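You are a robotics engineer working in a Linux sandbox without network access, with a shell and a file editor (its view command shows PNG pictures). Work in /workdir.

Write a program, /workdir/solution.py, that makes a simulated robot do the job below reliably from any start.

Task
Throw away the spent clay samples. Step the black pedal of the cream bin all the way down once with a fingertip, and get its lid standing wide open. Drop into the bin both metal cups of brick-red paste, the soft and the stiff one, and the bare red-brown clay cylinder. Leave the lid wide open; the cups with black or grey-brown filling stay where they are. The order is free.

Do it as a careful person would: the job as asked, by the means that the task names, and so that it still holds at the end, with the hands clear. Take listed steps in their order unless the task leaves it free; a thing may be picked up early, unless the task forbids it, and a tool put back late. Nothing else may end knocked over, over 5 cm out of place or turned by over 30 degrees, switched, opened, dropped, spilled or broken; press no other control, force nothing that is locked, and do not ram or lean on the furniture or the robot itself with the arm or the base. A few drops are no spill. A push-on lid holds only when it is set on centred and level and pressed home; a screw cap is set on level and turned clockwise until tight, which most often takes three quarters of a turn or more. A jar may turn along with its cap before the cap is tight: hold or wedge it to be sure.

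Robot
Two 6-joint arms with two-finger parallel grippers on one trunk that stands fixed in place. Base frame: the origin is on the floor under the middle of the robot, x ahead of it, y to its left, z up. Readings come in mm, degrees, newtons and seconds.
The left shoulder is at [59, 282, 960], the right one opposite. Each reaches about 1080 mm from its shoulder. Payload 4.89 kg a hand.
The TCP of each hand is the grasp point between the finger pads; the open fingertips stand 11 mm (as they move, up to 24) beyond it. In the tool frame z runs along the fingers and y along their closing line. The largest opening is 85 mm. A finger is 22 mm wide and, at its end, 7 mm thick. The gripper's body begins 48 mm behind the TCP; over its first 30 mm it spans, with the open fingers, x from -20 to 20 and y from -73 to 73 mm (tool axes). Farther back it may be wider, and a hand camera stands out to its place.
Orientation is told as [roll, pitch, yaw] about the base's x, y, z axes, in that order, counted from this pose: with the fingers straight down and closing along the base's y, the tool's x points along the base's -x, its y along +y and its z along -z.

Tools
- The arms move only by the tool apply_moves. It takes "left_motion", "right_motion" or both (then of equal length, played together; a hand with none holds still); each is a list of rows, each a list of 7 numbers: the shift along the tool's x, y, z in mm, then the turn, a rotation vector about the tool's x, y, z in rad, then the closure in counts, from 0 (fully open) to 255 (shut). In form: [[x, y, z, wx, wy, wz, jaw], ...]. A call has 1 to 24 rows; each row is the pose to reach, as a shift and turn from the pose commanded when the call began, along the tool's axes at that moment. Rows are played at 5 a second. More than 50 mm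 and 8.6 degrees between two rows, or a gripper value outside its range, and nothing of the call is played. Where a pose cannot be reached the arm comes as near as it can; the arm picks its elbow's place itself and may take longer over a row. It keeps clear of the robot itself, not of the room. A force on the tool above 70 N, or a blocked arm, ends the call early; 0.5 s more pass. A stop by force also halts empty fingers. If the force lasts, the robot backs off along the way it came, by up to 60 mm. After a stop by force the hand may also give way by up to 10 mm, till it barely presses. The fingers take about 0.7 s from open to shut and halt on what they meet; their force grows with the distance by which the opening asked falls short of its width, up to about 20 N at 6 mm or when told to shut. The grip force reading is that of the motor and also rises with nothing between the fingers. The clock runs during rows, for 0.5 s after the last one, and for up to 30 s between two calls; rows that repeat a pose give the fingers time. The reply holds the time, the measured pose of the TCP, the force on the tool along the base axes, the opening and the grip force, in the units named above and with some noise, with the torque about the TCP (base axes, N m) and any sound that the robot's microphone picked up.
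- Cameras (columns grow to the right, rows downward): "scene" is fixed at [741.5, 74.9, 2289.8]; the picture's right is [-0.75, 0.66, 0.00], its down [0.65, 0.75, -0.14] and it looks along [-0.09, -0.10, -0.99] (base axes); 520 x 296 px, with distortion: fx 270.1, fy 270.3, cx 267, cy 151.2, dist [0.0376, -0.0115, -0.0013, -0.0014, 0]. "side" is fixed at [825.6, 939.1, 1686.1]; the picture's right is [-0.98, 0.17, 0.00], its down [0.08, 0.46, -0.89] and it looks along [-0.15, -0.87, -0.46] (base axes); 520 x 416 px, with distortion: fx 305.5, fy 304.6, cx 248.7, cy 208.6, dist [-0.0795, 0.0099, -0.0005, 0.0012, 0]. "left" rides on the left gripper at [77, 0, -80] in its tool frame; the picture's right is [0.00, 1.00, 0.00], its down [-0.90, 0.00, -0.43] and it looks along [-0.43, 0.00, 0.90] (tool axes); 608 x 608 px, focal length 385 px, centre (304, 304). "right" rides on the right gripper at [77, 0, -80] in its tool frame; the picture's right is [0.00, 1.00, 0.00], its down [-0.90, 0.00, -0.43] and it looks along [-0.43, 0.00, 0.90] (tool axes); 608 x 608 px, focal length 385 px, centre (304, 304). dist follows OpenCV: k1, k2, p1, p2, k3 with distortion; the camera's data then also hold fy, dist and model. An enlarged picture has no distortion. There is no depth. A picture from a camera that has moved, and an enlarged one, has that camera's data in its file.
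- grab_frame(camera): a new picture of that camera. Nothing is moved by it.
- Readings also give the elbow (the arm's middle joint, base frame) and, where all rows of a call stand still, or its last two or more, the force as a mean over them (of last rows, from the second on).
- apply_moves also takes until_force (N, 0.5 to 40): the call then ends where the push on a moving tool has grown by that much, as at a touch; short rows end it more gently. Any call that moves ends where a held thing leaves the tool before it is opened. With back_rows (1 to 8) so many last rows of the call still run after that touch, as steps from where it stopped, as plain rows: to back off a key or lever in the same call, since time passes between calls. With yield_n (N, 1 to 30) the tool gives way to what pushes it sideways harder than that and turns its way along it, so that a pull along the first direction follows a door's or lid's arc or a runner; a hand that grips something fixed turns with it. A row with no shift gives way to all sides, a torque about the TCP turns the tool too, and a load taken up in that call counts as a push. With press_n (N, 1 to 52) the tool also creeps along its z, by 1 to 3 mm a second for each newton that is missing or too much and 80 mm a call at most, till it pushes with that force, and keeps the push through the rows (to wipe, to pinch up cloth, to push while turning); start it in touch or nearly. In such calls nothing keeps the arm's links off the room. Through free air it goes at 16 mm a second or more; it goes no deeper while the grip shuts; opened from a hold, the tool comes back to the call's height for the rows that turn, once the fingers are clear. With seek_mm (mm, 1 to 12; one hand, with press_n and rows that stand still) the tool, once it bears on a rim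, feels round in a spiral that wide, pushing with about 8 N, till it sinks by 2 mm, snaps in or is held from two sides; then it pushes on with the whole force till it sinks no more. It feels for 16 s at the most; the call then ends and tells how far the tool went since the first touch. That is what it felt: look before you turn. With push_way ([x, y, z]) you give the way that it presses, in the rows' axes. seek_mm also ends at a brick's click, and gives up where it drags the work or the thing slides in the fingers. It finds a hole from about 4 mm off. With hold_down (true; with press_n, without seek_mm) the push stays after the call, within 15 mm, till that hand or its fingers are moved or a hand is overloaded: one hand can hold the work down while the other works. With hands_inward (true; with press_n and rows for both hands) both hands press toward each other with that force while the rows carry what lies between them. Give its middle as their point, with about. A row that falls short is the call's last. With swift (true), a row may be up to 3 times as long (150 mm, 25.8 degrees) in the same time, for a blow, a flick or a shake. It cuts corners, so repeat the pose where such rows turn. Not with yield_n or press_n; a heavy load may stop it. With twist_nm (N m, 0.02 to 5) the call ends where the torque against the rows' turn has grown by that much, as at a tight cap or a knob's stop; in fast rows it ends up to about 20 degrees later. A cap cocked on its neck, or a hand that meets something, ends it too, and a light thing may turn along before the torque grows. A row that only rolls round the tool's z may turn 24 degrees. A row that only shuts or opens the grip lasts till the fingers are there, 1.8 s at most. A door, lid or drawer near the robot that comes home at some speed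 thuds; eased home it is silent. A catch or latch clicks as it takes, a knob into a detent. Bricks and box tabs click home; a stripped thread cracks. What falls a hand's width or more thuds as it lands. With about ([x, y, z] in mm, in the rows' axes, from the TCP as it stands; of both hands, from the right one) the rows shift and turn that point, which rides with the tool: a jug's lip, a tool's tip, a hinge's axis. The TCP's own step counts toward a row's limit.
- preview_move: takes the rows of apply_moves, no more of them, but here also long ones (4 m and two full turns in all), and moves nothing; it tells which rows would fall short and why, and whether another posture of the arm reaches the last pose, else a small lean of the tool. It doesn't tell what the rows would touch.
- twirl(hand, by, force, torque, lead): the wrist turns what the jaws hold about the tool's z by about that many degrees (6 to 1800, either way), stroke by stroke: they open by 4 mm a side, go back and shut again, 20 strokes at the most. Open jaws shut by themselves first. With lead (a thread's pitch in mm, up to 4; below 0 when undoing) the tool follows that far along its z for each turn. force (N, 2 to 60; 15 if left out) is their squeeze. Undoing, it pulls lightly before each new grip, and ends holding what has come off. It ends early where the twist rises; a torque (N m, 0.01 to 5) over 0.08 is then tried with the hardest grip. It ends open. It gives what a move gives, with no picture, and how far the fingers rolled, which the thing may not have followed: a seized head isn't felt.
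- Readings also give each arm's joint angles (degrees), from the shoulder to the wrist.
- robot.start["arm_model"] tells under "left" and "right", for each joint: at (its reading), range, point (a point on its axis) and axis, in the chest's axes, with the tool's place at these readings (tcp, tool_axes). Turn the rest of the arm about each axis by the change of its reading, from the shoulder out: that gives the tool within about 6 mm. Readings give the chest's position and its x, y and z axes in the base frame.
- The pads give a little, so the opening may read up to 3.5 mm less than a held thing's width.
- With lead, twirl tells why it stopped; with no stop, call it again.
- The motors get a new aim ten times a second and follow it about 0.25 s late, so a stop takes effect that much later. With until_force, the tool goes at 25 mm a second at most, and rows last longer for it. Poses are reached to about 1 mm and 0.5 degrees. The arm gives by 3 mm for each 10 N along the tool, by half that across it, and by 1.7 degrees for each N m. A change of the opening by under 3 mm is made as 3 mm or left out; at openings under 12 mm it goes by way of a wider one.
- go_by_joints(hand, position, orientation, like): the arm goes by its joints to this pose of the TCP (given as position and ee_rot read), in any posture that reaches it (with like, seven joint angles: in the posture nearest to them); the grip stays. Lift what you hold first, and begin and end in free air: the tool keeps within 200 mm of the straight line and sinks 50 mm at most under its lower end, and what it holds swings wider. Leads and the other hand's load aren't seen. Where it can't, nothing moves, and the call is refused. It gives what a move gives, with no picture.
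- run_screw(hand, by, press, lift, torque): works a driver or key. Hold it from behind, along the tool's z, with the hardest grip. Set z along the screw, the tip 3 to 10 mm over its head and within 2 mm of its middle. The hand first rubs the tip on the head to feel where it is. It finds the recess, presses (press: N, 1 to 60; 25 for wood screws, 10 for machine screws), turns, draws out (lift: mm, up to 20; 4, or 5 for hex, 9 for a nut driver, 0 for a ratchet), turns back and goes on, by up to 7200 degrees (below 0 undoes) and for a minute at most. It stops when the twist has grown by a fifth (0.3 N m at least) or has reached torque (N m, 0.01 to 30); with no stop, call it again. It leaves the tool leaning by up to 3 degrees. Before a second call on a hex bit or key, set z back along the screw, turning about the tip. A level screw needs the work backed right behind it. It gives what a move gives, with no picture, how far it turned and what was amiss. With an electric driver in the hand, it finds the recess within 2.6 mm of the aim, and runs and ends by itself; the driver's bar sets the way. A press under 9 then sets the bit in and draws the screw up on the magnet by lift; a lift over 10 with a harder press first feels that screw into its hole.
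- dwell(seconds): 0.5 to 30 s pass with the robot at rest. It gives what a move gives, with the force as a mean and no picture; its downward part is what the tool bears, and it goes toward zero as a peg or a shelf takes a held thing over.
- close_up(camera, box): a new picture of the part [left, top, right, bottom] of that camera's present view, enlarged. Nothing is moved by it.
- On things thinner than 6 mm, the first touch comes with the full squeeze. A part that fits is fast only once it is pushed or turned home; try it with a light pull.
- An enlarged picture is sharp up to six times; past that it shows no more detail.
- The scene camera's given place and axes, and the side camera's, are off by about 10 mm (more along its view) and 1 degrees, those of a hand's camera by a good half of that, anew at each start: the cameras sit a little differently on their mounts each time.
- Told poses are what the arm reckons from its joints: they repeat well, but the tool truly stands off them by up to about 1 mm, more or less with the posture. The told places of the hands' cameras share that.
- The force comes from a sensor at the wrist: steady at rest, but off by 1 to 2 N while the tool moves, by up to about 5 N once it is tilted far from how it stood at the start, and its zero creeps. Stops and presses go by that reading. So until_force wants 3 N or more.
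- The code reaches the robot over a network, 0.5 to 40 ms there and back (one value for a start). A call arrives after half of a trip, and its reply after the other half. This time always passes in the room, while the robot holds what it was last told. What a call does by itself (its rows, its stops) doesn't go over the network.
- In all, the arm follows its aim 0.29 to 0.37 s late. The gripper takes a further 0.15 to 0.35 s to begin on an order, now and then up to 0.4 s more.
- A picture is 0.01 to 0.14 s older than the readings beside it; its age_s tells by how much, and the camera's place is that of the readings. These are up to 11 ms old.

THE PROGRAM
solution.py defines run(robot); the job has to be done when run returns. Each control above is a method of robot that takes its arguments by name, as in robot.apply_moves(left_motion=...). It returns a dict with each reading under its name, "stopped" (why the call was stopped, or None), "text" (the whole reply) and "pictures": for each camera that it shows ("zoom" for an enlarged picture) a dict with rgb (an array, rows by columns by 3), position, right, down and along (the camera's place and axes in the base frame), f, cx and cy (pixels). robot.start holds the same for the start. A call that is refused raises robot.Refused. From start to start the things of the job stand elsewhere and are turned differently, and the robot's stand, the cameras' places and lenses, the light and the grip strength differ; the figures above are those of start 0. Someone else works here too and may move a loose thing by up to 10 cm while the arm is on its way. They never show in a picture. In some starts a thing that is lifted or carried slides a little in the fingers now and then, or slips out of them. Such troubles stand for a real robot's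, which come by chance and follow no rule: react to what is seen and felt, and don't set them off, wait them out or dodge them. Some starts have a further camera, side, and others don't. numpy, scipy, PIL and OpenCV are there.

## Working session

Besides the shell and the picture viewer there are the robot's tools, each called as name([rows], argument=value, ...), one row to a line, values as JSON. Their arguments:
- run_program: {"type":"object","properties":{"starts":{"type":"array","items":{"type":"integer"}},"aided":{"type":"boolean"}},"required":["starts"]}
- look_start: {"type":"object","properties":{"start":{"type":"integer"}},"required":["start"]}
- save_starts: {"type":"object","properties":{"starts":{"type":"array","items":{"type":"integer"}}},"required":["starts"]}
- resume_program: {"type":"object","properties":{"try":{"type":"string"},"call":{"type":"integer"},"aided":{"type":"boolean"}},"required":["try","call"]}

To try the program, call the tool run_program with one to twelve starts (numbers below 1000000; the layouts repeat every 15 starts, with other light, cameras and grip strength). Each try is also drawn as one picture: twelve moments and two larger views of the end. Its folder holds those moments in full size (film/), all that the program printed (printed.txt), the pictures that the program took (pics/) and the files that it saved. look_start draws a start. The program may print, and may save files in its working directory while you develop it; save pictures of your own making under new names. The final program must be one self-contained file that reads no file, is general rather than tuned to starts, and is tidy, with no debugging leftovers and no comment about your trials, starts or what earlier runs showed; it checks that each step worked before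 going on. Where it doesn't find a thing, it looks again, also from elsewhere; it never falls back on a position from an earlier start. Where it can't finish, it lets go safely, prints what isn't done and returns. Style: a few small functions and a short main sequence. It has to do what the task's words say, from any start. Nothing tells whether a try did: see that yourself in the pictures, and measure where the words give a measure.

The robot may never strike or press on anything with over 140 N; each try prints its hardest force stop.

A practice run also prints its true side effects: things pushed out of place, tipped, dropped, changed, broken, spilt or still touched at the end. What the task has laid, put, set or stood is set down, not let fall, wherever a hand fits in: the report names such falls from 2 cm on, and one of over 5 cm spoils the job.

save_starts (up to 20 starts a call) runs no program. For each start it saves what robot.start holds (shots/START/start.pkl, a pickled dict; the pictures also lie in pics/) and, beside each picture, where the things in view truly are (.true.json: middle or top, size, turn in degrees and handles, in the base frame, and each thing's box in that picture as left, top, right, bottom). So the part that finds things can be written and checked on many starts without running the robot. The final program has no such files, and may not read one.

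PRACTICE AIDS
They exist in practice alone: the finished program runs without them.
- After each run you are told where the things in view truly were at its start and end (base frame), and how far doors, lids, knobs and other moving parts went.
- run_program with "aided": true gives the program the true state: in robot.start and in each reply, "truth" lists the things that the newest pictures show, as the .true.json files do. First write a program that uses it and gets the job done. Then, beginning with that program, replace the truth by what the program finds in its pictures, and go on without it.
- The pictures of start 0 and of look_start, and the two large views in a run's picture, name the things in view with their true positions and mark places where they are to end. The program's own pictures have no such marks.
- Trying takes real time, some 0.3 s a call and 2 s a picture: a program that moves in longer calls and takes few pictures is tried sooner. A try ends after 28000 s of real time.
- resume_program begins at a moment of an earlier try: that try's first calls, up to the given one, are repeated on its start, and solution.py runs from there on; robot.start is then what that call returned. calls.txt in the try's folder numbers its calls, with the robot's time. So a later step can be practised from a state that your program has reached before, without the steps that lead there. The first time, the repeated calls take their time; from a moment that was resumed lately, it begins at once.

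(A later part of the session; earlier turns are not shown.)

run_program(starts=[300,301,302,303,304,305,306,307,308,309,310,311])

```text
start 300: the program ran to its end; ended at 224 s after 105 calls; force stops 0; side effects: none; picture: runs/023_start300/film.png
truly, at the start (base frame, mm): pedal middle [580.0, -250.0, 909.0], turned to -0.0 degrees (shut 0.0, open 6.0); pedal bin lid middle [729.0, -250.0, 1233.0], turned to -0.0 degrees (shut 0.0, open 94.0); stiff paste cup middle [715.0, -37.0, 895.0], turned 158.0 degrees; pedal bin middle [730.0, -250.0, 1042.0], turned -90.0 degrees; stiff clay core middle [686.0, 435.0, 908.0], turned 116.0 degrees; soft paste cup middle [897.0, 109.0, 899.0], turned -72.0 degrees
truly, at the end (base frame, mm): pedal middle [580.0, -250.0, 909.0], turned to -0.0 degrees (shut 0.0, open 6.0); pedal bin lid middle [878.0, -250.0, 1344.0], turned to 94.0 degrees (shut 0.0, open 94.0); stiff paste cup middle [791.0, -309.0, 919.0], turned 157.0 degrees; pedal bin middle [730.0, -250.0, 1042.0], turned -90.0 degrees; stiff clay core middle [670.0, -206.0, 913.0], turned 57.0 degrees; soft paste cup middle [774.0, -226.0, 926.0], turned 77.0 degrees
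truly, parts that move: pedal turns from 0 (shut) to 6 (open) degrees: -0 at the start, -0 to 6.5 on the way, -0 at the end; pedal bin lid turns from 0 (shut) to 94 (open) degrees: -0 at the start, -0 to 94 on the way, 94 at the end; sealant penetrometer start button slides from 0 (shut) to 4 (open) mm: -0 at the start, -0 to -0 on the way, -0 at the end; sealant penetrometer zero button slides from 0 (shut) to 4 (open) mm: -0 at the start, -0 to -0 on the way, -0 at the end; sealant penetrometer power switch turns from -7 (shut) to 7 (open) degrees: 7 at the start, 7 to 7 on the way, 7 at the end; bath cabinet left drawer slides from 0 (shut) to 360 (open) mm: 0 at the start, 0 to 0 on the way, 0 at the end; sealant penetrometer head slides from 0 (shut) to 88 (open) mm: 0 at the start, 0 to 0 on the way, 0 at the end; sealant penetrometer cone slides from 0 (shut) to 35 (open) mm: 0 at the start, 0 to 0 on the way, 0 at the end
The samples are in the bin and its lid stands wide open.

start 301: the program ran to its end; ended at 219 s after 104 calls; force stops 0; side effects: none; picture: runs/023_start301/film.png
truly, at the start (base frame, mm): pedal middle [630.0, -200.0, 909.0], turned to -0.0 degrees (shut 0.0, open 6.0); pedal bin lid middle [779.0, -200.0, 1233.0], turned to -0.0 degrees (shut 0.0, open 94.0); stiff paste cup middle [819.0, -16.0, 895.0], turned 8.0 degrees; pedal bin middle [780.0, -200.0, 1042.0], turned -90.0 degrees; stiff clay core middle [824.0, 415.0, 908.0], turned 165.0 degrees; soft paste cup middle [945.0, 189.0, 899.0], turned -160.0 degrees
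truly, at the end (base frame, mm): pedal middle [630.0, -200.0, 909.0], turned to -0.0 degrees (shut 0.0, open 6.0); pedal bin lid middle [928.0, -200.0, 1344.0], turned to 94.0 degrees (shut 0.0, open 94.0); stiff paste cup middle [845.0, -252.0, 919.0], turned 54.0 degrees; pedal bin middle [780.0, -200.0, 1042.0], turned -90.0 degrees; stiff clay core middle [714.0, -162.0, 913.0], turned 57.0 degrees; soft paste cup middle [802.0, -204.0, 919.0], turned 176.0 degrees
truly, parts that move: pedal turns from 0 (shut) to 6 (open) degrees: -0 at the start, -0 to 6.5 on the way, -0 at the end; pedal bin lid turns from 0 (shut) to 94 (open) degrees: -0 at the start, -0 to 94 on the way, 94 at the end; sealant penetrometer start button slides from 0 (shut) to 4 (open) mm: -0 at the start, -0 to -0 on the way, -0 at the end; sealant penetrometer zero button slides from 0 (shut) to 4 (open) mm: -0 at the start, -0 to -0 on the way, -0 at the end; sealant penetrometer power switch turns from -7 (shut) to 7 (open) degrees: 7 at the start, 7 to 7 on the way, 7 at the end; bath cabinet left drawer slides from 0 (shut) to 360 (open) mm: 0 at the start, 0 to 0 on the way, 0 at the end; bath cabinet right drawer slides from 0 (shut) to 360 (open) mm: 0 at the start, 0 to 0 on the way, 0 at the end; sealant penetrometer head slides from 0 (shut) to 88 (open) mm: 0 at the start, 0 to 0 on the way, 0 at the end
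The samples are in the bin and its lid stands wide open.

start 302: the program ran to its end; ended at 281 s after 127 calls; force stops 0; side effects: none; picture: runs/023_start302/film.png
truly, at the start (base frame, mm): pedal middle [875.0, -177.0, 909.0], turned to -0.0 degrees (shut 0.0, open 6.0); pedal bin lid middle [840.0, -32.0, 1233.0], turned to -0.0 degrees (shut 0.0, open 94.0); stiff paste cup middle [778.0, 270.0, 895.0], turned -48.0 degrees; pedal bin middle [840.0, -31.0, 1042.0], turned 13.0 degrees; stiff clay core middle [829.0, 513.0, 908.0], turned 46.0 degrees; soft paste cup middle [1047.0, 240.0, 899.0], turned 165.0 degrees
truly, at the end (base frame, mm): pedal middle [874.0, -177.0, 909.0], turned to -0.0 degrees (shut 0.0, open 6.0); pedal bin lid middle [805.0, 113.0, 1344.0], turned to 94.0 degrees (shut 0.0, open 94.0); stiff paste cup middle [877.0, -61.0, 919.0], turned -69.0 degrees; pedal bin middle [840.0, -31.0, 1042.0], turned 13.0 degrees; stiff clay core middle [752.0, -28.0, 913.0], turned 1.0 degrees; soft paste cup middle [822.0, 42.0, 926.0], turned -62.0 degrees
truly, parts that move: pedal turns from 0 (shut) to 6 (open) degrees: -0 at the start, -0 to 6.5 on the way, -0 at the end; pedal bin lid turns from 0 (shut) to 94 (open) degrees: -0 at the start, -0 to 94 on the way, 94 at the end; sealant penetrometer power switch turns from -7 (shut) to 7 (open) degrees: 7 at the start, 7 to 7 on the way, 7 at the end; sealant penetrometer zero button slides from 0 (shut) to 4 (open) mm: -0 at the start, -0 to -0 on the way, -0 at the end; sealant penetrometer start button slides from 0 (shut) to 4 (open) mm: -0 at the start, -0 to -0 on the way, -0 at the end; sealant penetrometer cone slides from 0 (shut) to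 35 (open) mm: 0 at the start, 0 to 0 on the way, 0 at the end; bath cabinet left drawer slides from 0 (shut) to 360 (open) mm: 0 at the start, 0 to 0 on the way, 0 at the end; bath cabinet right drawer slides from 0 (shut) to 360 (open) mm: 0 at the start, 0 to 0 on the way, 0 at the end
Trouble: stopped in row 8 (left hand): the held thing left the tool; the commanded pose is now the measured one
The samples are in the bin and its lid stands wide open.

start 303: the program ran to its end; ended at 264 s after 128 calls; force stops 0; side effects: none; picture: runs/023_start303/film.png
truly, at the start (base frame, mm): pedal middle [546.0, 201.0, 909.0], turned to -0.0 degrees (shut 0.0, open 6.0); pedal bin lid middle [643.0, 314.0, 1233.0], turned to -0.0 degrees (shut 0.0, open 94.0); stiff paste cup middle [269.0, 695.0, 895.0], turned -64.0 degrees; pedal bin middle [644.0, 315.0, 1042.0], turned -41.0 degrees; stiff clay core middle [398.0, 735.0, 908.0], turned -74.0 degrees; soft paste cup middle [543.0, 765.0, 899.0], turned 78.0 degrees
truly, at the end (base frame, mm): pedal middle [546.0, 201.0, 909.0], turned to -0.0 degrees (shut 0.0, open 6.0); pedal bin lid middle [741.0, 427.0, 1344.0], turned to 94.0 degrees (shut 0.0, open 94.0); stiff paste cup middle [693.0, 310.0, 926.0], turned -88.0 degrees; pedal bin middle [644.0, 315.0, 1042.0], turned -41.0 degrees; soft paste cup middle [651.0, 322.0, 995.0], turned 41.0 degrees; sealant penetrometer head middle [831.0, 687.0, 1334.0], slid to 0.0 (shut 0.0, open 88.0); sealant penetrometer cone middle [817.0, 668.0, 1181.0], slid to 0.0 (shut 0.0, open 35.0)
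truly, parts that move: pedal turns from 0 (shut) to 6 (open) degrees: -0 at the start, -0 to 6.5 on the way, -0 at the end; pedal bin lid turns from 0 (shut) to 94 (open) degrees: -0 at the start, -0 to 94 on the way, 94 at the end; sealant penetrometer head slides from 0 (shut) to 88 (open) mm: 0 at the start, 0 to 0 on the way, 0 at the end; sealant penetrometer cone slides from 0 (shut) to 35 (open) mm: 0 at the start, 0 to 0 on the way, 0 at the end; sealant penetrometer start button slides from 0 (shut) to 4 (open) mm: -0 at the start, -0 to -0 on the way, -0 at the end; sealant penetrometer power switch turns from -7 (shut) to 7 (open) degrees: 7 at the start, 7 to 7 on the way, 7 at the end; sealant penetrometer zero button slides from 0 (shut) to 4 (open) mm: -0 at the start, -0 to -0 on the way, -0 at the end; bath cabinet left drawer slides from 0 (shut) to 360 (open) mm: 0 at the start, 0 to 0 on the way, 0 at the end
Trouble: stopped in row 6 (left hand): the held thing left the tool; the commanded pose is now the measured one
The samples are in the bin and its lid stands wide open.

start 304: the program ran to its end; ended at 231 s after 108 calls; force stops 0; side effects: none; picture: runs/023_start304/film.png
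truly, at the start (base frame, mm): pedal middle [535.0, -178.0, 909.0], turned to -0.0 degrees (shut 0.0, open 6.0); pedal bin lid middle [683.0, -158.0, 1233.0], turned to -0.0 degrees (shut 0.0, open 94.0); stiff paste cup middle [641.0, 159.0, 895.0], turned 146.0 degrees; pedal bin middle [684.0, -158.0, 1042.0], turned -82.0 degrees; stiff clay core middle [701.0, 464.0, 908.0], turned -68.0 degrees; soft paste cup middle [923.0, 99.0, 899.0], turned -148.0 degrees
truly, at the end (base frame, mm): pedal middle [535.0, -179.0, 909.0], turned to -0.0 degrees (shut 0.0, open 6.0); pedal bin lid middle [831.0, -139.0, 1344.0], turned to 94.0 degrees (shut 0.0, open 94.0); stiff paste cup middle [726.0, -232.0, 919.0], turned 103.0 degrees; pedal bin middle [684.0, -159.0, 1042.0], turned -82.0 degrees; stiff clay core middle [676.0, -85.0, 913.0], turned 36.0 degrees; soft paste cup middle [710.0, -149.0, 919.0], turned 117.0 degrees
truly, parts that move: pedal turns from 0 (shut) to 6 (open) degrees: -0 at the start, -0 to 6.5 on the way, -0 at the end; pedal bin lid turns from 0 (shut) to 94 (open) degrees: -0 at the start, -0 to 94 on the way, 94 at the end; sealant penetrometer start button slides from 0 (shut) to 4 (open) mm: -0 at the start, -0 to -0 on the way, -0 at the end; sealant penetrometer zero button slides from 0 (shut) to 4 (open) mm: -0 at the start, -0 to -0 on the way, -0 at the end; sealant penetrometer power switch turns from -7 (shut) to 7 (open) degrees: 7 at the start, 7 to 7 on the way, 7 at the end; bath cabinet left drawer slides from 0 (shut) to 360 (open) mm: 0 at the start, 0 to 0 on the way, 0 at the end; sealant penetrometer head slides from 0 (shut) to 88 (open) mm: 0 at the start, 0 to 0 on the way, 0 at the end; sealant penetrometer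 cone slides from 0 (shut) to 35 (open) mm: 0 at the start, 0 to 0 on the way, 0 at the end
The samples are in the bin and its lid stands wide open.

start 305: the program ran to its end; ended at 224 s after 107 calls; force stops 0; side effects: none; picture: runs/023_start305/film.png
truly, at the start (base frame, mm): pedal middle [630.0, -250.0, 909.0], turned to -0.0 degrees (shut 0.0, open 6.0); pedal bin lid middle [779.0, -250.0, 1233.0], turned to -0.0 degrees (shut 0.0, open 94.0); stiff paste cup middle [826.0, 131.0, 895.0], turned 11.0 degrees; pedal bin middle [780.0, -250.0, 1042.0], turned -90.0 degrees; stiff clay core middle [703.0, 328.0, 908.0], turned 115.0 degrees; soft paste cup middle [986.0, 126.0, 899.0], turned -1.0 degrees
truly, at the end (base frame, mm): pedal middle [629.0, -250.0, 909.0], turned to -0.0 degrees (shut 0.0, open 6.0); pedal bin lid middle [927.0, -250.0, 1344.0], turned to 94.0 degrees (shut 0.0, open 94.0); stiff paste cup middle [857.0, -241.0, 919.0], turned 0.0 degrees; pedal bin middle [779.0, -250.0, 1042.0], turned -90.0 degrees; stiff clay core middle [716.0, -208.0, 913.0], turned 57.0 degrees; soft paste cup middle [758.0, -322.0, 919.0], turned -118.0 degrees
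truly, parts that move: pedal turns from 0 (shut) to 6 (open) degrees: -0 at the start, -0 to 6.5 on the way, -0 at the end; pedal bin lid turns from 0 (shut) to 94 (open) degrees: -0 at the start, -0 to 94 on the way, 94 at the end; sealant penetrometer start button slides from 0 (shut) to 4 (open) mm: -0 at the start, -0 to -0 on the way, -0 at the end; sealant penetrometer power switch turns from -7 (shut) to 7 (open) degrees: 7 at the start, 7 to 7 on the way, 7 at the end; bath cabinet left drawer slides from 0 (shut) to 360 (open) mm: 0 at the start, 0 to 0 on the way, 0 at the end; bath cabinet right drawer slides from 0 (shut) to 360 (open) mm: 0 at the start, 0 to 0 on the way, 0 at the end; sealant penetrometer head slides from 0 (shut) to 88 (open) mm: 0 at the start, 0 to 0 on the way, 0 at the end; sealant penetrometer cone slides from 0 (shut) to 35 (open) mm: 0 at the start, 0 to 0 on the way, 0 at the end
The samples are in the bin and its lid stands wide open.

start 306: the program ran to its end; ended at 220 s after 104 calls; force stops 0; side effects: none; picture: runs/023_start306/film.png
truly, at the start (base frame, mm): pedal middle [580.0, -200.0, 909.0], turned to -0.0 degrees (shut 0.0, open 6.0); pedal bin lid middle [729.0, -200.0, 1233.0], turned to -0.0 degrees (shut 0.0, open 94.0); stiff paste cup middle [792.0, -15.0, 895.0], turned -76.0 degrees; pedal bin middle [730.0, -200.0, 1042.0], turned -90.0 degrees; stiff clay core middle [653.0, 308.0, 908.0], turned 31.0 degrees; soft paste cup middle [921.0, 182.0, 899.0], turned 37.0 degrees
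truly, at the end (base frame, mm): pedal middle [580.0, -200.0, 909.0], turned to -0.0 degrees (shut 0.0, open 6.0); pedal bin lid middle [878.0, -199.0, 1344.0], turned to 94.0 degrees (shut 0.0, open 94.0); stiff paste cup middle [766.0, -227.0, 919.0], turned -70.0 degrees; pedal bin middle [730.0, -200.0, 1042.0], turned -90.0 degrees; stiff clay core middle [664.0, -169.0, 913.0], turned -138.0 degrees; soft paste cup middle [747.0, -147.0, 926.0], turned 133.0 degrees
truly, parts that move: pedal turns from 0 (shut) to 6 (open) degrees: -0 at the start, -0 to 6.5 on the way, -0 at the end; pedal bin lid turns from 0 (shut) to 94 (open) degrees: -0 at the start, -0 to 94 on the way, 94 at the end; sealant penetrometer start button slides from 0 (shut) to 4 (open) mm: -0 at the start, -0 to -0 on the way, -0 at the end; sealant penetrometer zero button slides from 0 (shut) to 4 (open) mm: -0 at the start, -0 to -0 on the way, -0 at the end; sealant penetrometer power switch turns from -7 (shut) to 7 (open) degrees: 7 at the start, 7 to 7 on the way, 7 at the end; bath cabinet left drawer slides from 0 (shut) to 360 (open) mm: 0 at the start, 0 to 0 on the way, 0 at the end; bath cabinet right drawer slides from 0 (shut) to 360 (open) mm: 0 at the start, 0 to 0 on the way, 0 at the end; sealant penetrometer head slides from 0 (shut) to 88 (open) mm: 0 at the start, 0 to 0 on the way, 0 at the end
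The samples are in the bin and its lid stands wide open.

start 307: the program ran to its end; ended at 216 s after 103 calls; force stops 0; side effects: none; picture: runs/023_start307/film.png
truly, at the start (base frame, mm): pedal middle [580.0, -150.0, 909.0], turned to -0.0 degrees (shut 0.0, open 6.0); pedal bin lid middle [729.0, -150.0, 1233.0], turned to -0.0 degrees (shut 0.0, open 94.0); stiff paste cup middle [738.0, 224.0, 895.0], turned -58.0 degrees; pedal bin middle [730.0, -150.0, 1042.0], turned -90.0 degrees; stiff clay core middle [790.0, 416.0, 908.0], turned 125.0 degrees; soft paste cup middle [896.0, 167.0, 899.0], turned 28.0 degrees
truly, at the end (base frame, mm): pedal middle [580.0, -150.0, 909.0], turned to -0.0 degrees (shut 0.0, open 6.0); pedal bin lid middle [878.0, -150.0, 1344.0], turned to 94.0 degrees (shut 0.0, open 94.0); stiff paste cup middle [782.0, -215.0, 926.0], turned -140.0 degrees; pedal bin middle [730.0, -150.0, 1042.0], turned -90.0 degrees; stiff clay core middle [750.0, -161.0, 932.0], turned 84.0 degrees; soft paste cup middle [706.0, -116.0, 926.0], turned 58.0 degrees
truly, parts that move: pedal turns from 0 (shut) to 6 (open) degrees: -0 at the start, -0 to 6.5 on the way, -0 at the end; pedal bin lid turns from 0 (shut) to 94 (open) degrees: -0 at the start, -0 to 94 on the way, 94 at the end; sealant penetrometer start button slides from 0 (shut) to 4 (open) mm: -0 at the start, -0 to -0 on the way, -0 at the end; sealant penetrometer zero button slides from 0 (shut) to 4 (open) mm: -0 at the start, -0 to -0 on the way, -0 at the end; sealant penetrometer power switch turns from -7 (shut) to 7 (open) degrees: 7 at the start, 7 to 7 on the way, 7 at the end; bath cabinet left drawer slides from 0 (shut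) to 360 (open) mm: 0 at the start, 0 to 0 on the way, 0 at the end; sealant penetrometer head slides from 0 (shut) to 88 (open) mm: 0 at the start, 0 to 0 on the way, 0 at the end; sealant penetrometer cone slides from 0 (shut) to 35 (open) mm: 0 at the start, 0 to 0 on the way, 0 at the end
The samples are in the bin and its lid stands wide open.

start 308: the program ran to its end; ended at 228 s after 107 calls; force stops 0; side effects: none; picture: runs/023_start308/film.png
truly, at the start (base frame, mm): pedal middle [630.0, -200.0, 909.0], turned to -0.0 degrees (shut 0.0, open 6.0); pedal bin lid middle [779.0, -200.0, 1233.0], turned to -0.0 degrees (shut 0.0, open 94.0); stiff paste cup middle [745.0, 147.0, 895.0], turned -75.0 degrees; pedal bin middle [780.0, -200.0, 1042.0], turned -90.0 degrees; stiff clay core middle [882.0, 375.0, 908.0], turned 47.0 degrees; soft paste cup middle [977.0, 186.0, 899.0], turned 68.0 degrees
truly, at the end (base frame, mm): pedal middle [630.0, -200.0, 909.0], turned to -0.0 degrees (shut 0.0, open 6.0); pedal bin lid middle [928.0, -200.0, 1344.0], turned to 94.0 degrees (shut 0.0, open 94.0); stiff paste cup middle [860.0, -226.0, 919.0], turned -112.0 degrees; pedal bin middle [780.0, -200.0, 1042.0], turned -90.0 degrees; stiff clay core middle [712.0, -199.0, 913.0], turned -80.0 degrees; soft paste cup middle [813.0, -172.0, 934.0], turned 90.0 degrees
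truly, parts that move: pedal turns from 0 (shut) to 6 (open) degrees: -0 at the start, -0 to 6.5 on the way, -0 at the end; pedal bin lid turns from 0 (shut) to 94 (open) degrees: -0 at the start, -0 to 94 on the way, 94 at the end; sealant penetrometer start button slides from 0 (shut) to 4 (open) mm: -0 at the start, -0 to -0 on the way, -0 at the end; sealant penetrometer power switch turns from -7 (shut) to 7 (open) degrees: 7 at the start, 7 to 7 on the way, 7 at the end; bath cabinet left drawer slides from 0 (shut) to 360 (open) mm: 0 at the start, 0 to 0 on the way, 0 at the end; sealant penetrometer head slides from 0 (shut) to 88 (open) mm: 0 at the start, 0 to 0 on the way, 0 at the end; sealant penetrometer cone slides from 0 (shut) to 35 (open) mm: 0 at the start, 0 to 0 on the way, 0 at the end; sealant penetrometer clamp knob turns from 0 (shut) to 90 (open) degrees: 0 at the start, 0 to 0 on the way, 0 at the end
The samples are in the bin and its lid stands wide open.

start 309: the program ran to its end; ended at 252 s after 124 calls; force stops 0; side effects: none; picture: runs/023_start309/film.png
truly, at the start (base frame, mm): pedal middle [744.0, -304.0, 909.0], turned to -0.0 degrees (shut 0.0, open 6.0); pedal bin lid middle [740.0, -155.0, 1233.0], turned to -0.0 degrees (shut 0.0, open 94.0); stiff paste cup middle [654.0, 35.0, 895.0], turned 124.0 degrees; pedal bin middle [740.0, -154.0, 1042.0], turned 2.0 degrees; stiff clay core middle [623.0, 127.0, 908.0], turned 141.0 degrees; soft paste cup middle [926.0, 86.0, 899.0], turned 176.0 degrees
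truly, at the end (base frame, mm): pedal middle [744.0, -304.0, 909.0], turned to -0.0 degrees (shut 0.0, open 6.0); pedal bin lid middle [736.0, -6.0, 1344.0], turned to 94.0 degrees (shut 0.0, open 94.0); stiff paste cup middle [740.0, -82.0, 926.0], turned 35.0 degrees; pedal bin middle [740.0, -154.0, 1042.0], turned 2.0 degrees; stiff clay core middle [768.0, -236.0, 913.0], turned -64.0 degrees; soft paste cup middle [747.0, -187.0, 919.0], turned -144.0 degrees
truly, parts that move: pedal turns from 0 (shut) to 6 (open) degrees: -0 at the start, -0 to 6.5 on the way, -0 at the end; pedal bin lid turns from 0 (shut) to 94 (open) degrees: -0 at the start, -0 to 94 on the way, 94 at the end; sealant penetrometer power switch turns from -7 (shut) to 7 (open) degrees: 7 at the start, 7 to 7 on the way, 7 at the end; sealant penetrometer zero button slides from 0 (shut) to 4 (open) mm: -0 at the start, -0 to -0 on the way, -0 at the end; sealant penetrometer cone slides from 0 (shut) to 35 (open) mm: 0 at the start, 0 to 0 on the way, 0 at the end; bath cabinet left drawer slides from 0 (shut) to 360 (open) mm: 0 at the start, 0 to 0 on the way, 0 at the end; sealant penetrometer start button slides from 0 (shut) to 4 (open) mm: -0 at the start, -0 to -0 on the way, -0 at the end; bath cabinet right drawer slides from 0 (shut) to 360 (open) mm: 0 at the start, 0 to 0 on the way, 0 at the end
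The samples are in the bin and its lid stands wide open.

start 310: the program ran to its end; ended at 225 s after 104 calls; force stops 0; side effects: none; picture: runs/023_start310/film.png
truly, at the start (base frame, mm): pedal middle [590.0, -210.0, 909.0], turned to -0.0 degrees (shut 0.0, open 6.0); pedal bin lid middle [738.0, -223.0, 1233.0], turned to -0.0 degrees (shut 0.0, open 94.0); stiff paste cup middle [680.0, 218.0, 895.0], turned 110.0 degrees; pedal bin middle [739.0, -223.0, 1042.0], turned -95.0 degrees; stiff clay core middle [673.0, 462.0, 908.0], turned 133.0 degrees; soft paste cup middle [950.0, 145.0, 899.0], turned -116.0 degrees
truly, at the end (base frame, mm): pedal middle [590.0, -210.0, 909.0], turned to -0.0 degrees (shut 0.0, open 6.0); pedal bin lid middle [886.0, -236.0, 1344.0], turned to 94.0 degrees (shut 0.0, open 94.0); stiff paste cup middle [815.0, -259.0, 919.0], turned 78.0 degrees; pedal bin middle [739.0, -223.0, 1042.0], turned -95.0 degrees; stiff clay core middle [678.0, -161.0, 913.0], turned -55.0 degrees; soft paste cup middle [754.0, -230.0, 919.0], turned -150.0 degrees
truly, parts that move: pedal turns from 0 (shut) to 6 (open) degrees: -0 at the start, -0 to 6.5 on the way, -0 at the end; pedal bin lid turns from 0 (shut) to 94 (open) degrees: -0 at the start, -0 to 94 on the way, 94 at the end; sealant penetrometer power switch turns from -7 (shut) to 7 (open) degrees: 7 at the start, 7 to 7 on the way, 7 at the end; sealant penetrometer start button slides from 0 (shut) to 4 (open) mm: -0 at the start, -0 to -0 on the way, -0 at the end; bath cabinet left drawer slides from 0 (shut) to 360 (open) mm: 0 at the start, 0 to 0 on the way, 0 at the end; sealant penetrometer head slides from 0 (shut)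 to 88 (open) mm: 0 at the start, 0 to 0 on the way, 0 at the end; sealant penetrometer cone slides from 0 (shut) to 35 (open) mm: 0 at the start, 0 to 0 on the way, 0 at the end; sealant penetrometer clamp knob turns from 0 (shut) to 90 (open) degrees: 0 at the start, 0 to 0 on the way, 0 at the end
The samples are in the bin and its lid stands wide open.

start 311: the program ran to its end; ended at 225 s after 104 calls; force stops 0; side effects: none; picture: runs/023_start311/film.png
truly, at the start (base frame, mm): pedal middle [580.0, -250.0, 909.0], turned to -0.0 degrees (shut 0.0, open 6.0); pedal bin lid middle [729.0, -250.0, 1233.0], turned to -0.0 degrees (shut 0.0, open 94.0); stiff paste cup middle [799.0, 137.0, 895.0], turned 160.0 degrees; pedal bin middle [730.0, -250.0, 1042.0], turned -90.0 degrees; stiff clay core middle [688.0, 96.0, 908.0], turned -7.0 degrees; soft paste cup middle [912.0, 136.0, 899.0], turned -110.0 degrees
truly, at the end (base frame, mm): pedal middle [580.0, -250.0, 909.0], turned to -0.0 degrees (shut 0.0, open 6.0); pedal bin lid middle [878.0, -250.0, 1344.0], turned to 94.0 degrees (shut 0.0, open 94.0); stiff paste cup middle [808.0, -278.0, 919.0], turned 116.0 degrees; pedal bin middle [730.0, -250.0, 1042.0], turned -90.0 degrees; stiff clay core middle [663.0, -219.0, 913.0], turned -135.0 degrees; soft paste cup middle [742.0, -298.0, 926.0], turned 175.0 degrees
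truly, parts that move: pedal turns from 0 (shut) to 6 (open) degrees: -0 at the start, -0 to 6.5 on the way, -0 at the end; pedal bin lid turns from 0 (shut) to 94 (open) degrees: -0 at the start, -0 to 94 on the way, 94 at the end; sealant penetrometer start button slides from 0 (shut) to 4 (open) mm: -0 at the start, -0 to -0 on the way, -0 at the end; sealant penetrometer zero button slides from 0 (shut) to 4 (open) mm: -0 at the start, -0 to -0 on the way, -0 at the end; sealant penetrometer power switch turns from -7 (shut) to 7 (open) degrees: 7 at the start, 7 to 7 on the way, 7 at the end; bath cabinet left drawer slides from 0 (shut) to 360 (open) mm: 0 at the start, 0 to 0 on the way, 0 at the end; sealant penetrometer head slides from 0 (shut) to 88 (open) mm: 0 at the start, 0 to 0 on the way, 0 at the end; sealant penetrometer clamp knob turns from 0 (shut) to 90 (open) degrees: 0 at the start, 0 to 0 on the way, 0 at the end
The samples are in the bin and its lid stands wide open.
```

View /workdir/runs/023_start303/film.png

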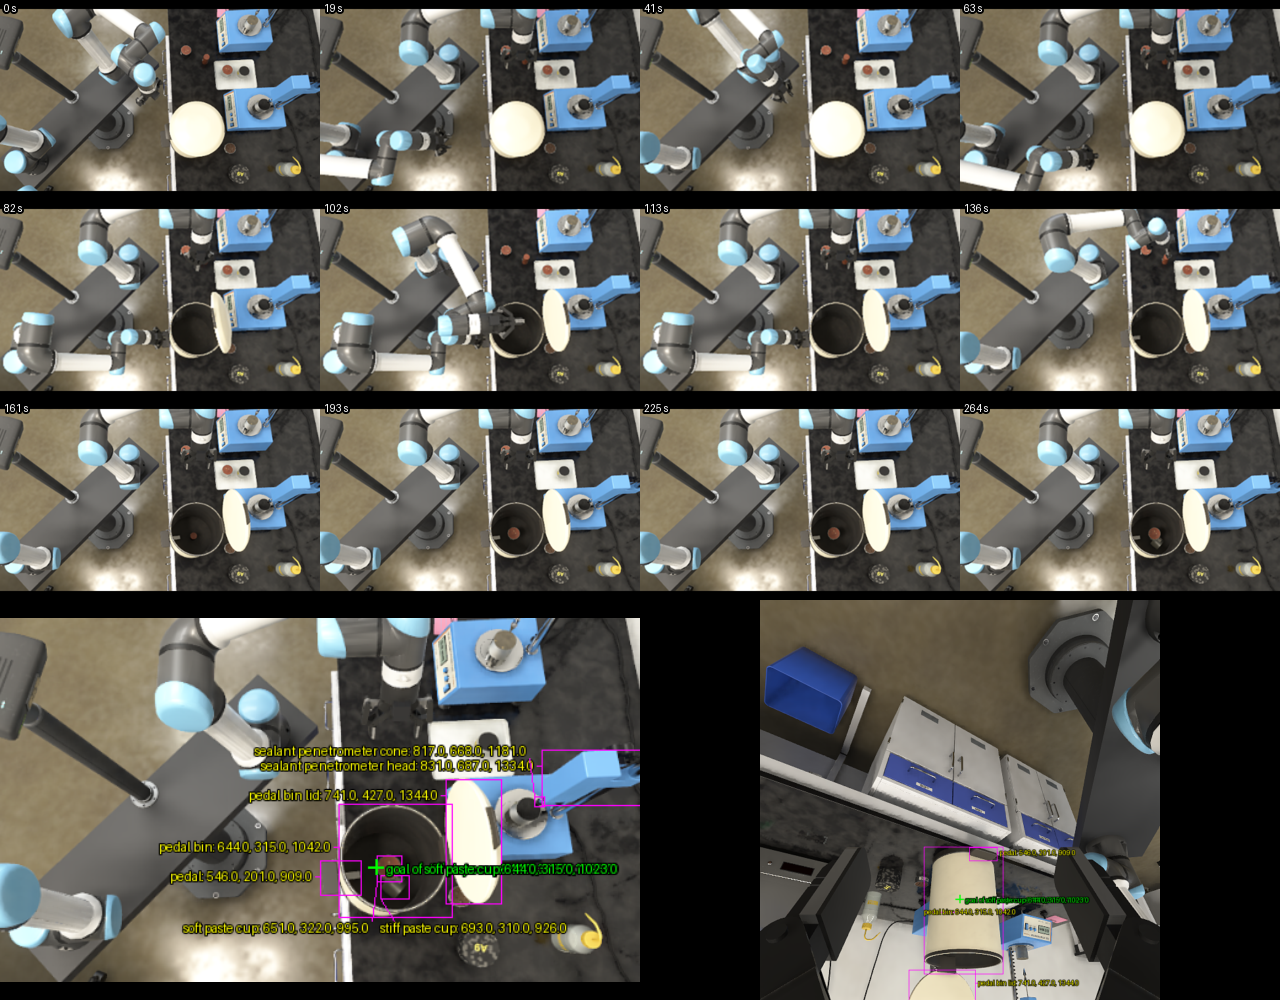

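```bash
cd /workdir/runs/023_start303 && ls pics | grep png | tr '\n' ' '; echo; cut -c1-170 calls.txt | sed -n 55,130p; cat printed.txt
```

```text
000_left.png 000_right.png 000_scene.png 000_side.png 005_scene.png 006_left.png 012_right.png 013_right.png 023_left.png 024_left.png 031_right.png 036_right.png 038_right.png 071_right.png 072_scene.png 074_left.png 078_left.png 084_right.png 088_right.png 089_left.png 092_right.png 093_scene.png 095_left.png 099_left.png 104_right.png 108_right.png 109_left.png 112_right.png 113_scene.png 114_side.png 117_left.png 121_left.png 131_right.png 132_scene.png 135_left.png 138_left.png 140_left.png 145_right.png 150_right.png 151_left.png 154_right.png 
55 127.8 s grab_frame
56 134.2 s apply_moves
57 134.2 s grab_frame
58 136.3 s apply_moves
59 138.3 s apply_moves
60 138.3 s grab_frame
61 140.5 s apply_moves
62 142.9 s apply_moves
63 145.3 s apply_moves
64 147.6 s apply_moves
65 147.6 s grab_frame
66 152.5 s apply_moves
67 154.9 s apply_moves
68 154.9 s grab_frame
69 155.1 s grab_frame
70 157.6 s apply_moves
71 161.0 s apply_moves
72 161.0 s grab_frame
73 161.2 s grab_frame
74 167.2 s apply_moves
75 167.2 s grab_frame
76 169.1 s apply_moves
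77 171.1 s apply_moves
78 171.1 s grab_frame
79 172.9 s apply_moves
80 175.3 s apply_moves
81 177.1 s apply_moves
82 179.3 s apply_moves
83 179.3 s grab_frame
84 184.3 s apply_moves
85 186.7 s apply_moves
86 186.7 s grab_frame
87 186.8 s grab_frame
88 188.9 s apply_moves
89 192.3 s apply_moves
90 192.3 s grab_frame
91 192.6 s grab_frame
92 193.1 s grab_frame
93 199.0 s apply_moves
94 200.7 s apply_moves
95 200.7 s grab_frame
96 202.7 s apply_moves
97 204.7 s apply_moves
98 204.7 s grab_frame
99 206.5 s apply_moves
100 208.9 s apply_moves
101 210.9 s apply_moves
102 212.7 s apply_moves
103 214.8 s apply_moves
104 217.3 s apply_moves
105 222.7 s apply_moves
106 224.3 s apply_moves
107 224.3 s grab_frame
108 224.5 s grab_frame
109 230.7 s apply_moves
110 235.1 s apply_moves
111 235.1 s grab_frame
112 239.1 s apply_moves
113 239.1 s grab_frame
114 241.5 s apply_moves
115 241.5 s grab_frame
116 243.3 s apply_moves
117 245.7 s apply_moves
118 247.7 s apply_moves
119 249.9 s apply_moves
120 249.9 s grab_frame
121 253.8 s apply_moves
122 256.1 s apply_moves
123 258.9 s apply_moves
124 258.9 s grab_frame
125 259.1 s grab_frame
126 260.9 s apply_moves
127 264.3 s apply_moves
128 264.3 s grab_frame
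Trouble: stopped in row 6 (left hand): the held thing left the tool; the commanded pose is now the measured one
The samples are in the bin and its lid stands wide open.
```

```bash
cd /workdir/runs/023_start303 && python3 -c "
from PIL import Image
ims=[Image.open('pics/'+n).convert('RGB') for n in ['089_left.png','109_left.png','151_left.png']]
o=Image.new('RGB',(608*3,608))
for i,m in enumerate(ims): o.paste(m,(608*i,0))
o=o.point(lambda v:int(255*(v/255)**0.7))
o.resize((1500,500)).save('/workdir/dev/check303.png')"
```

```text
(no output)
```

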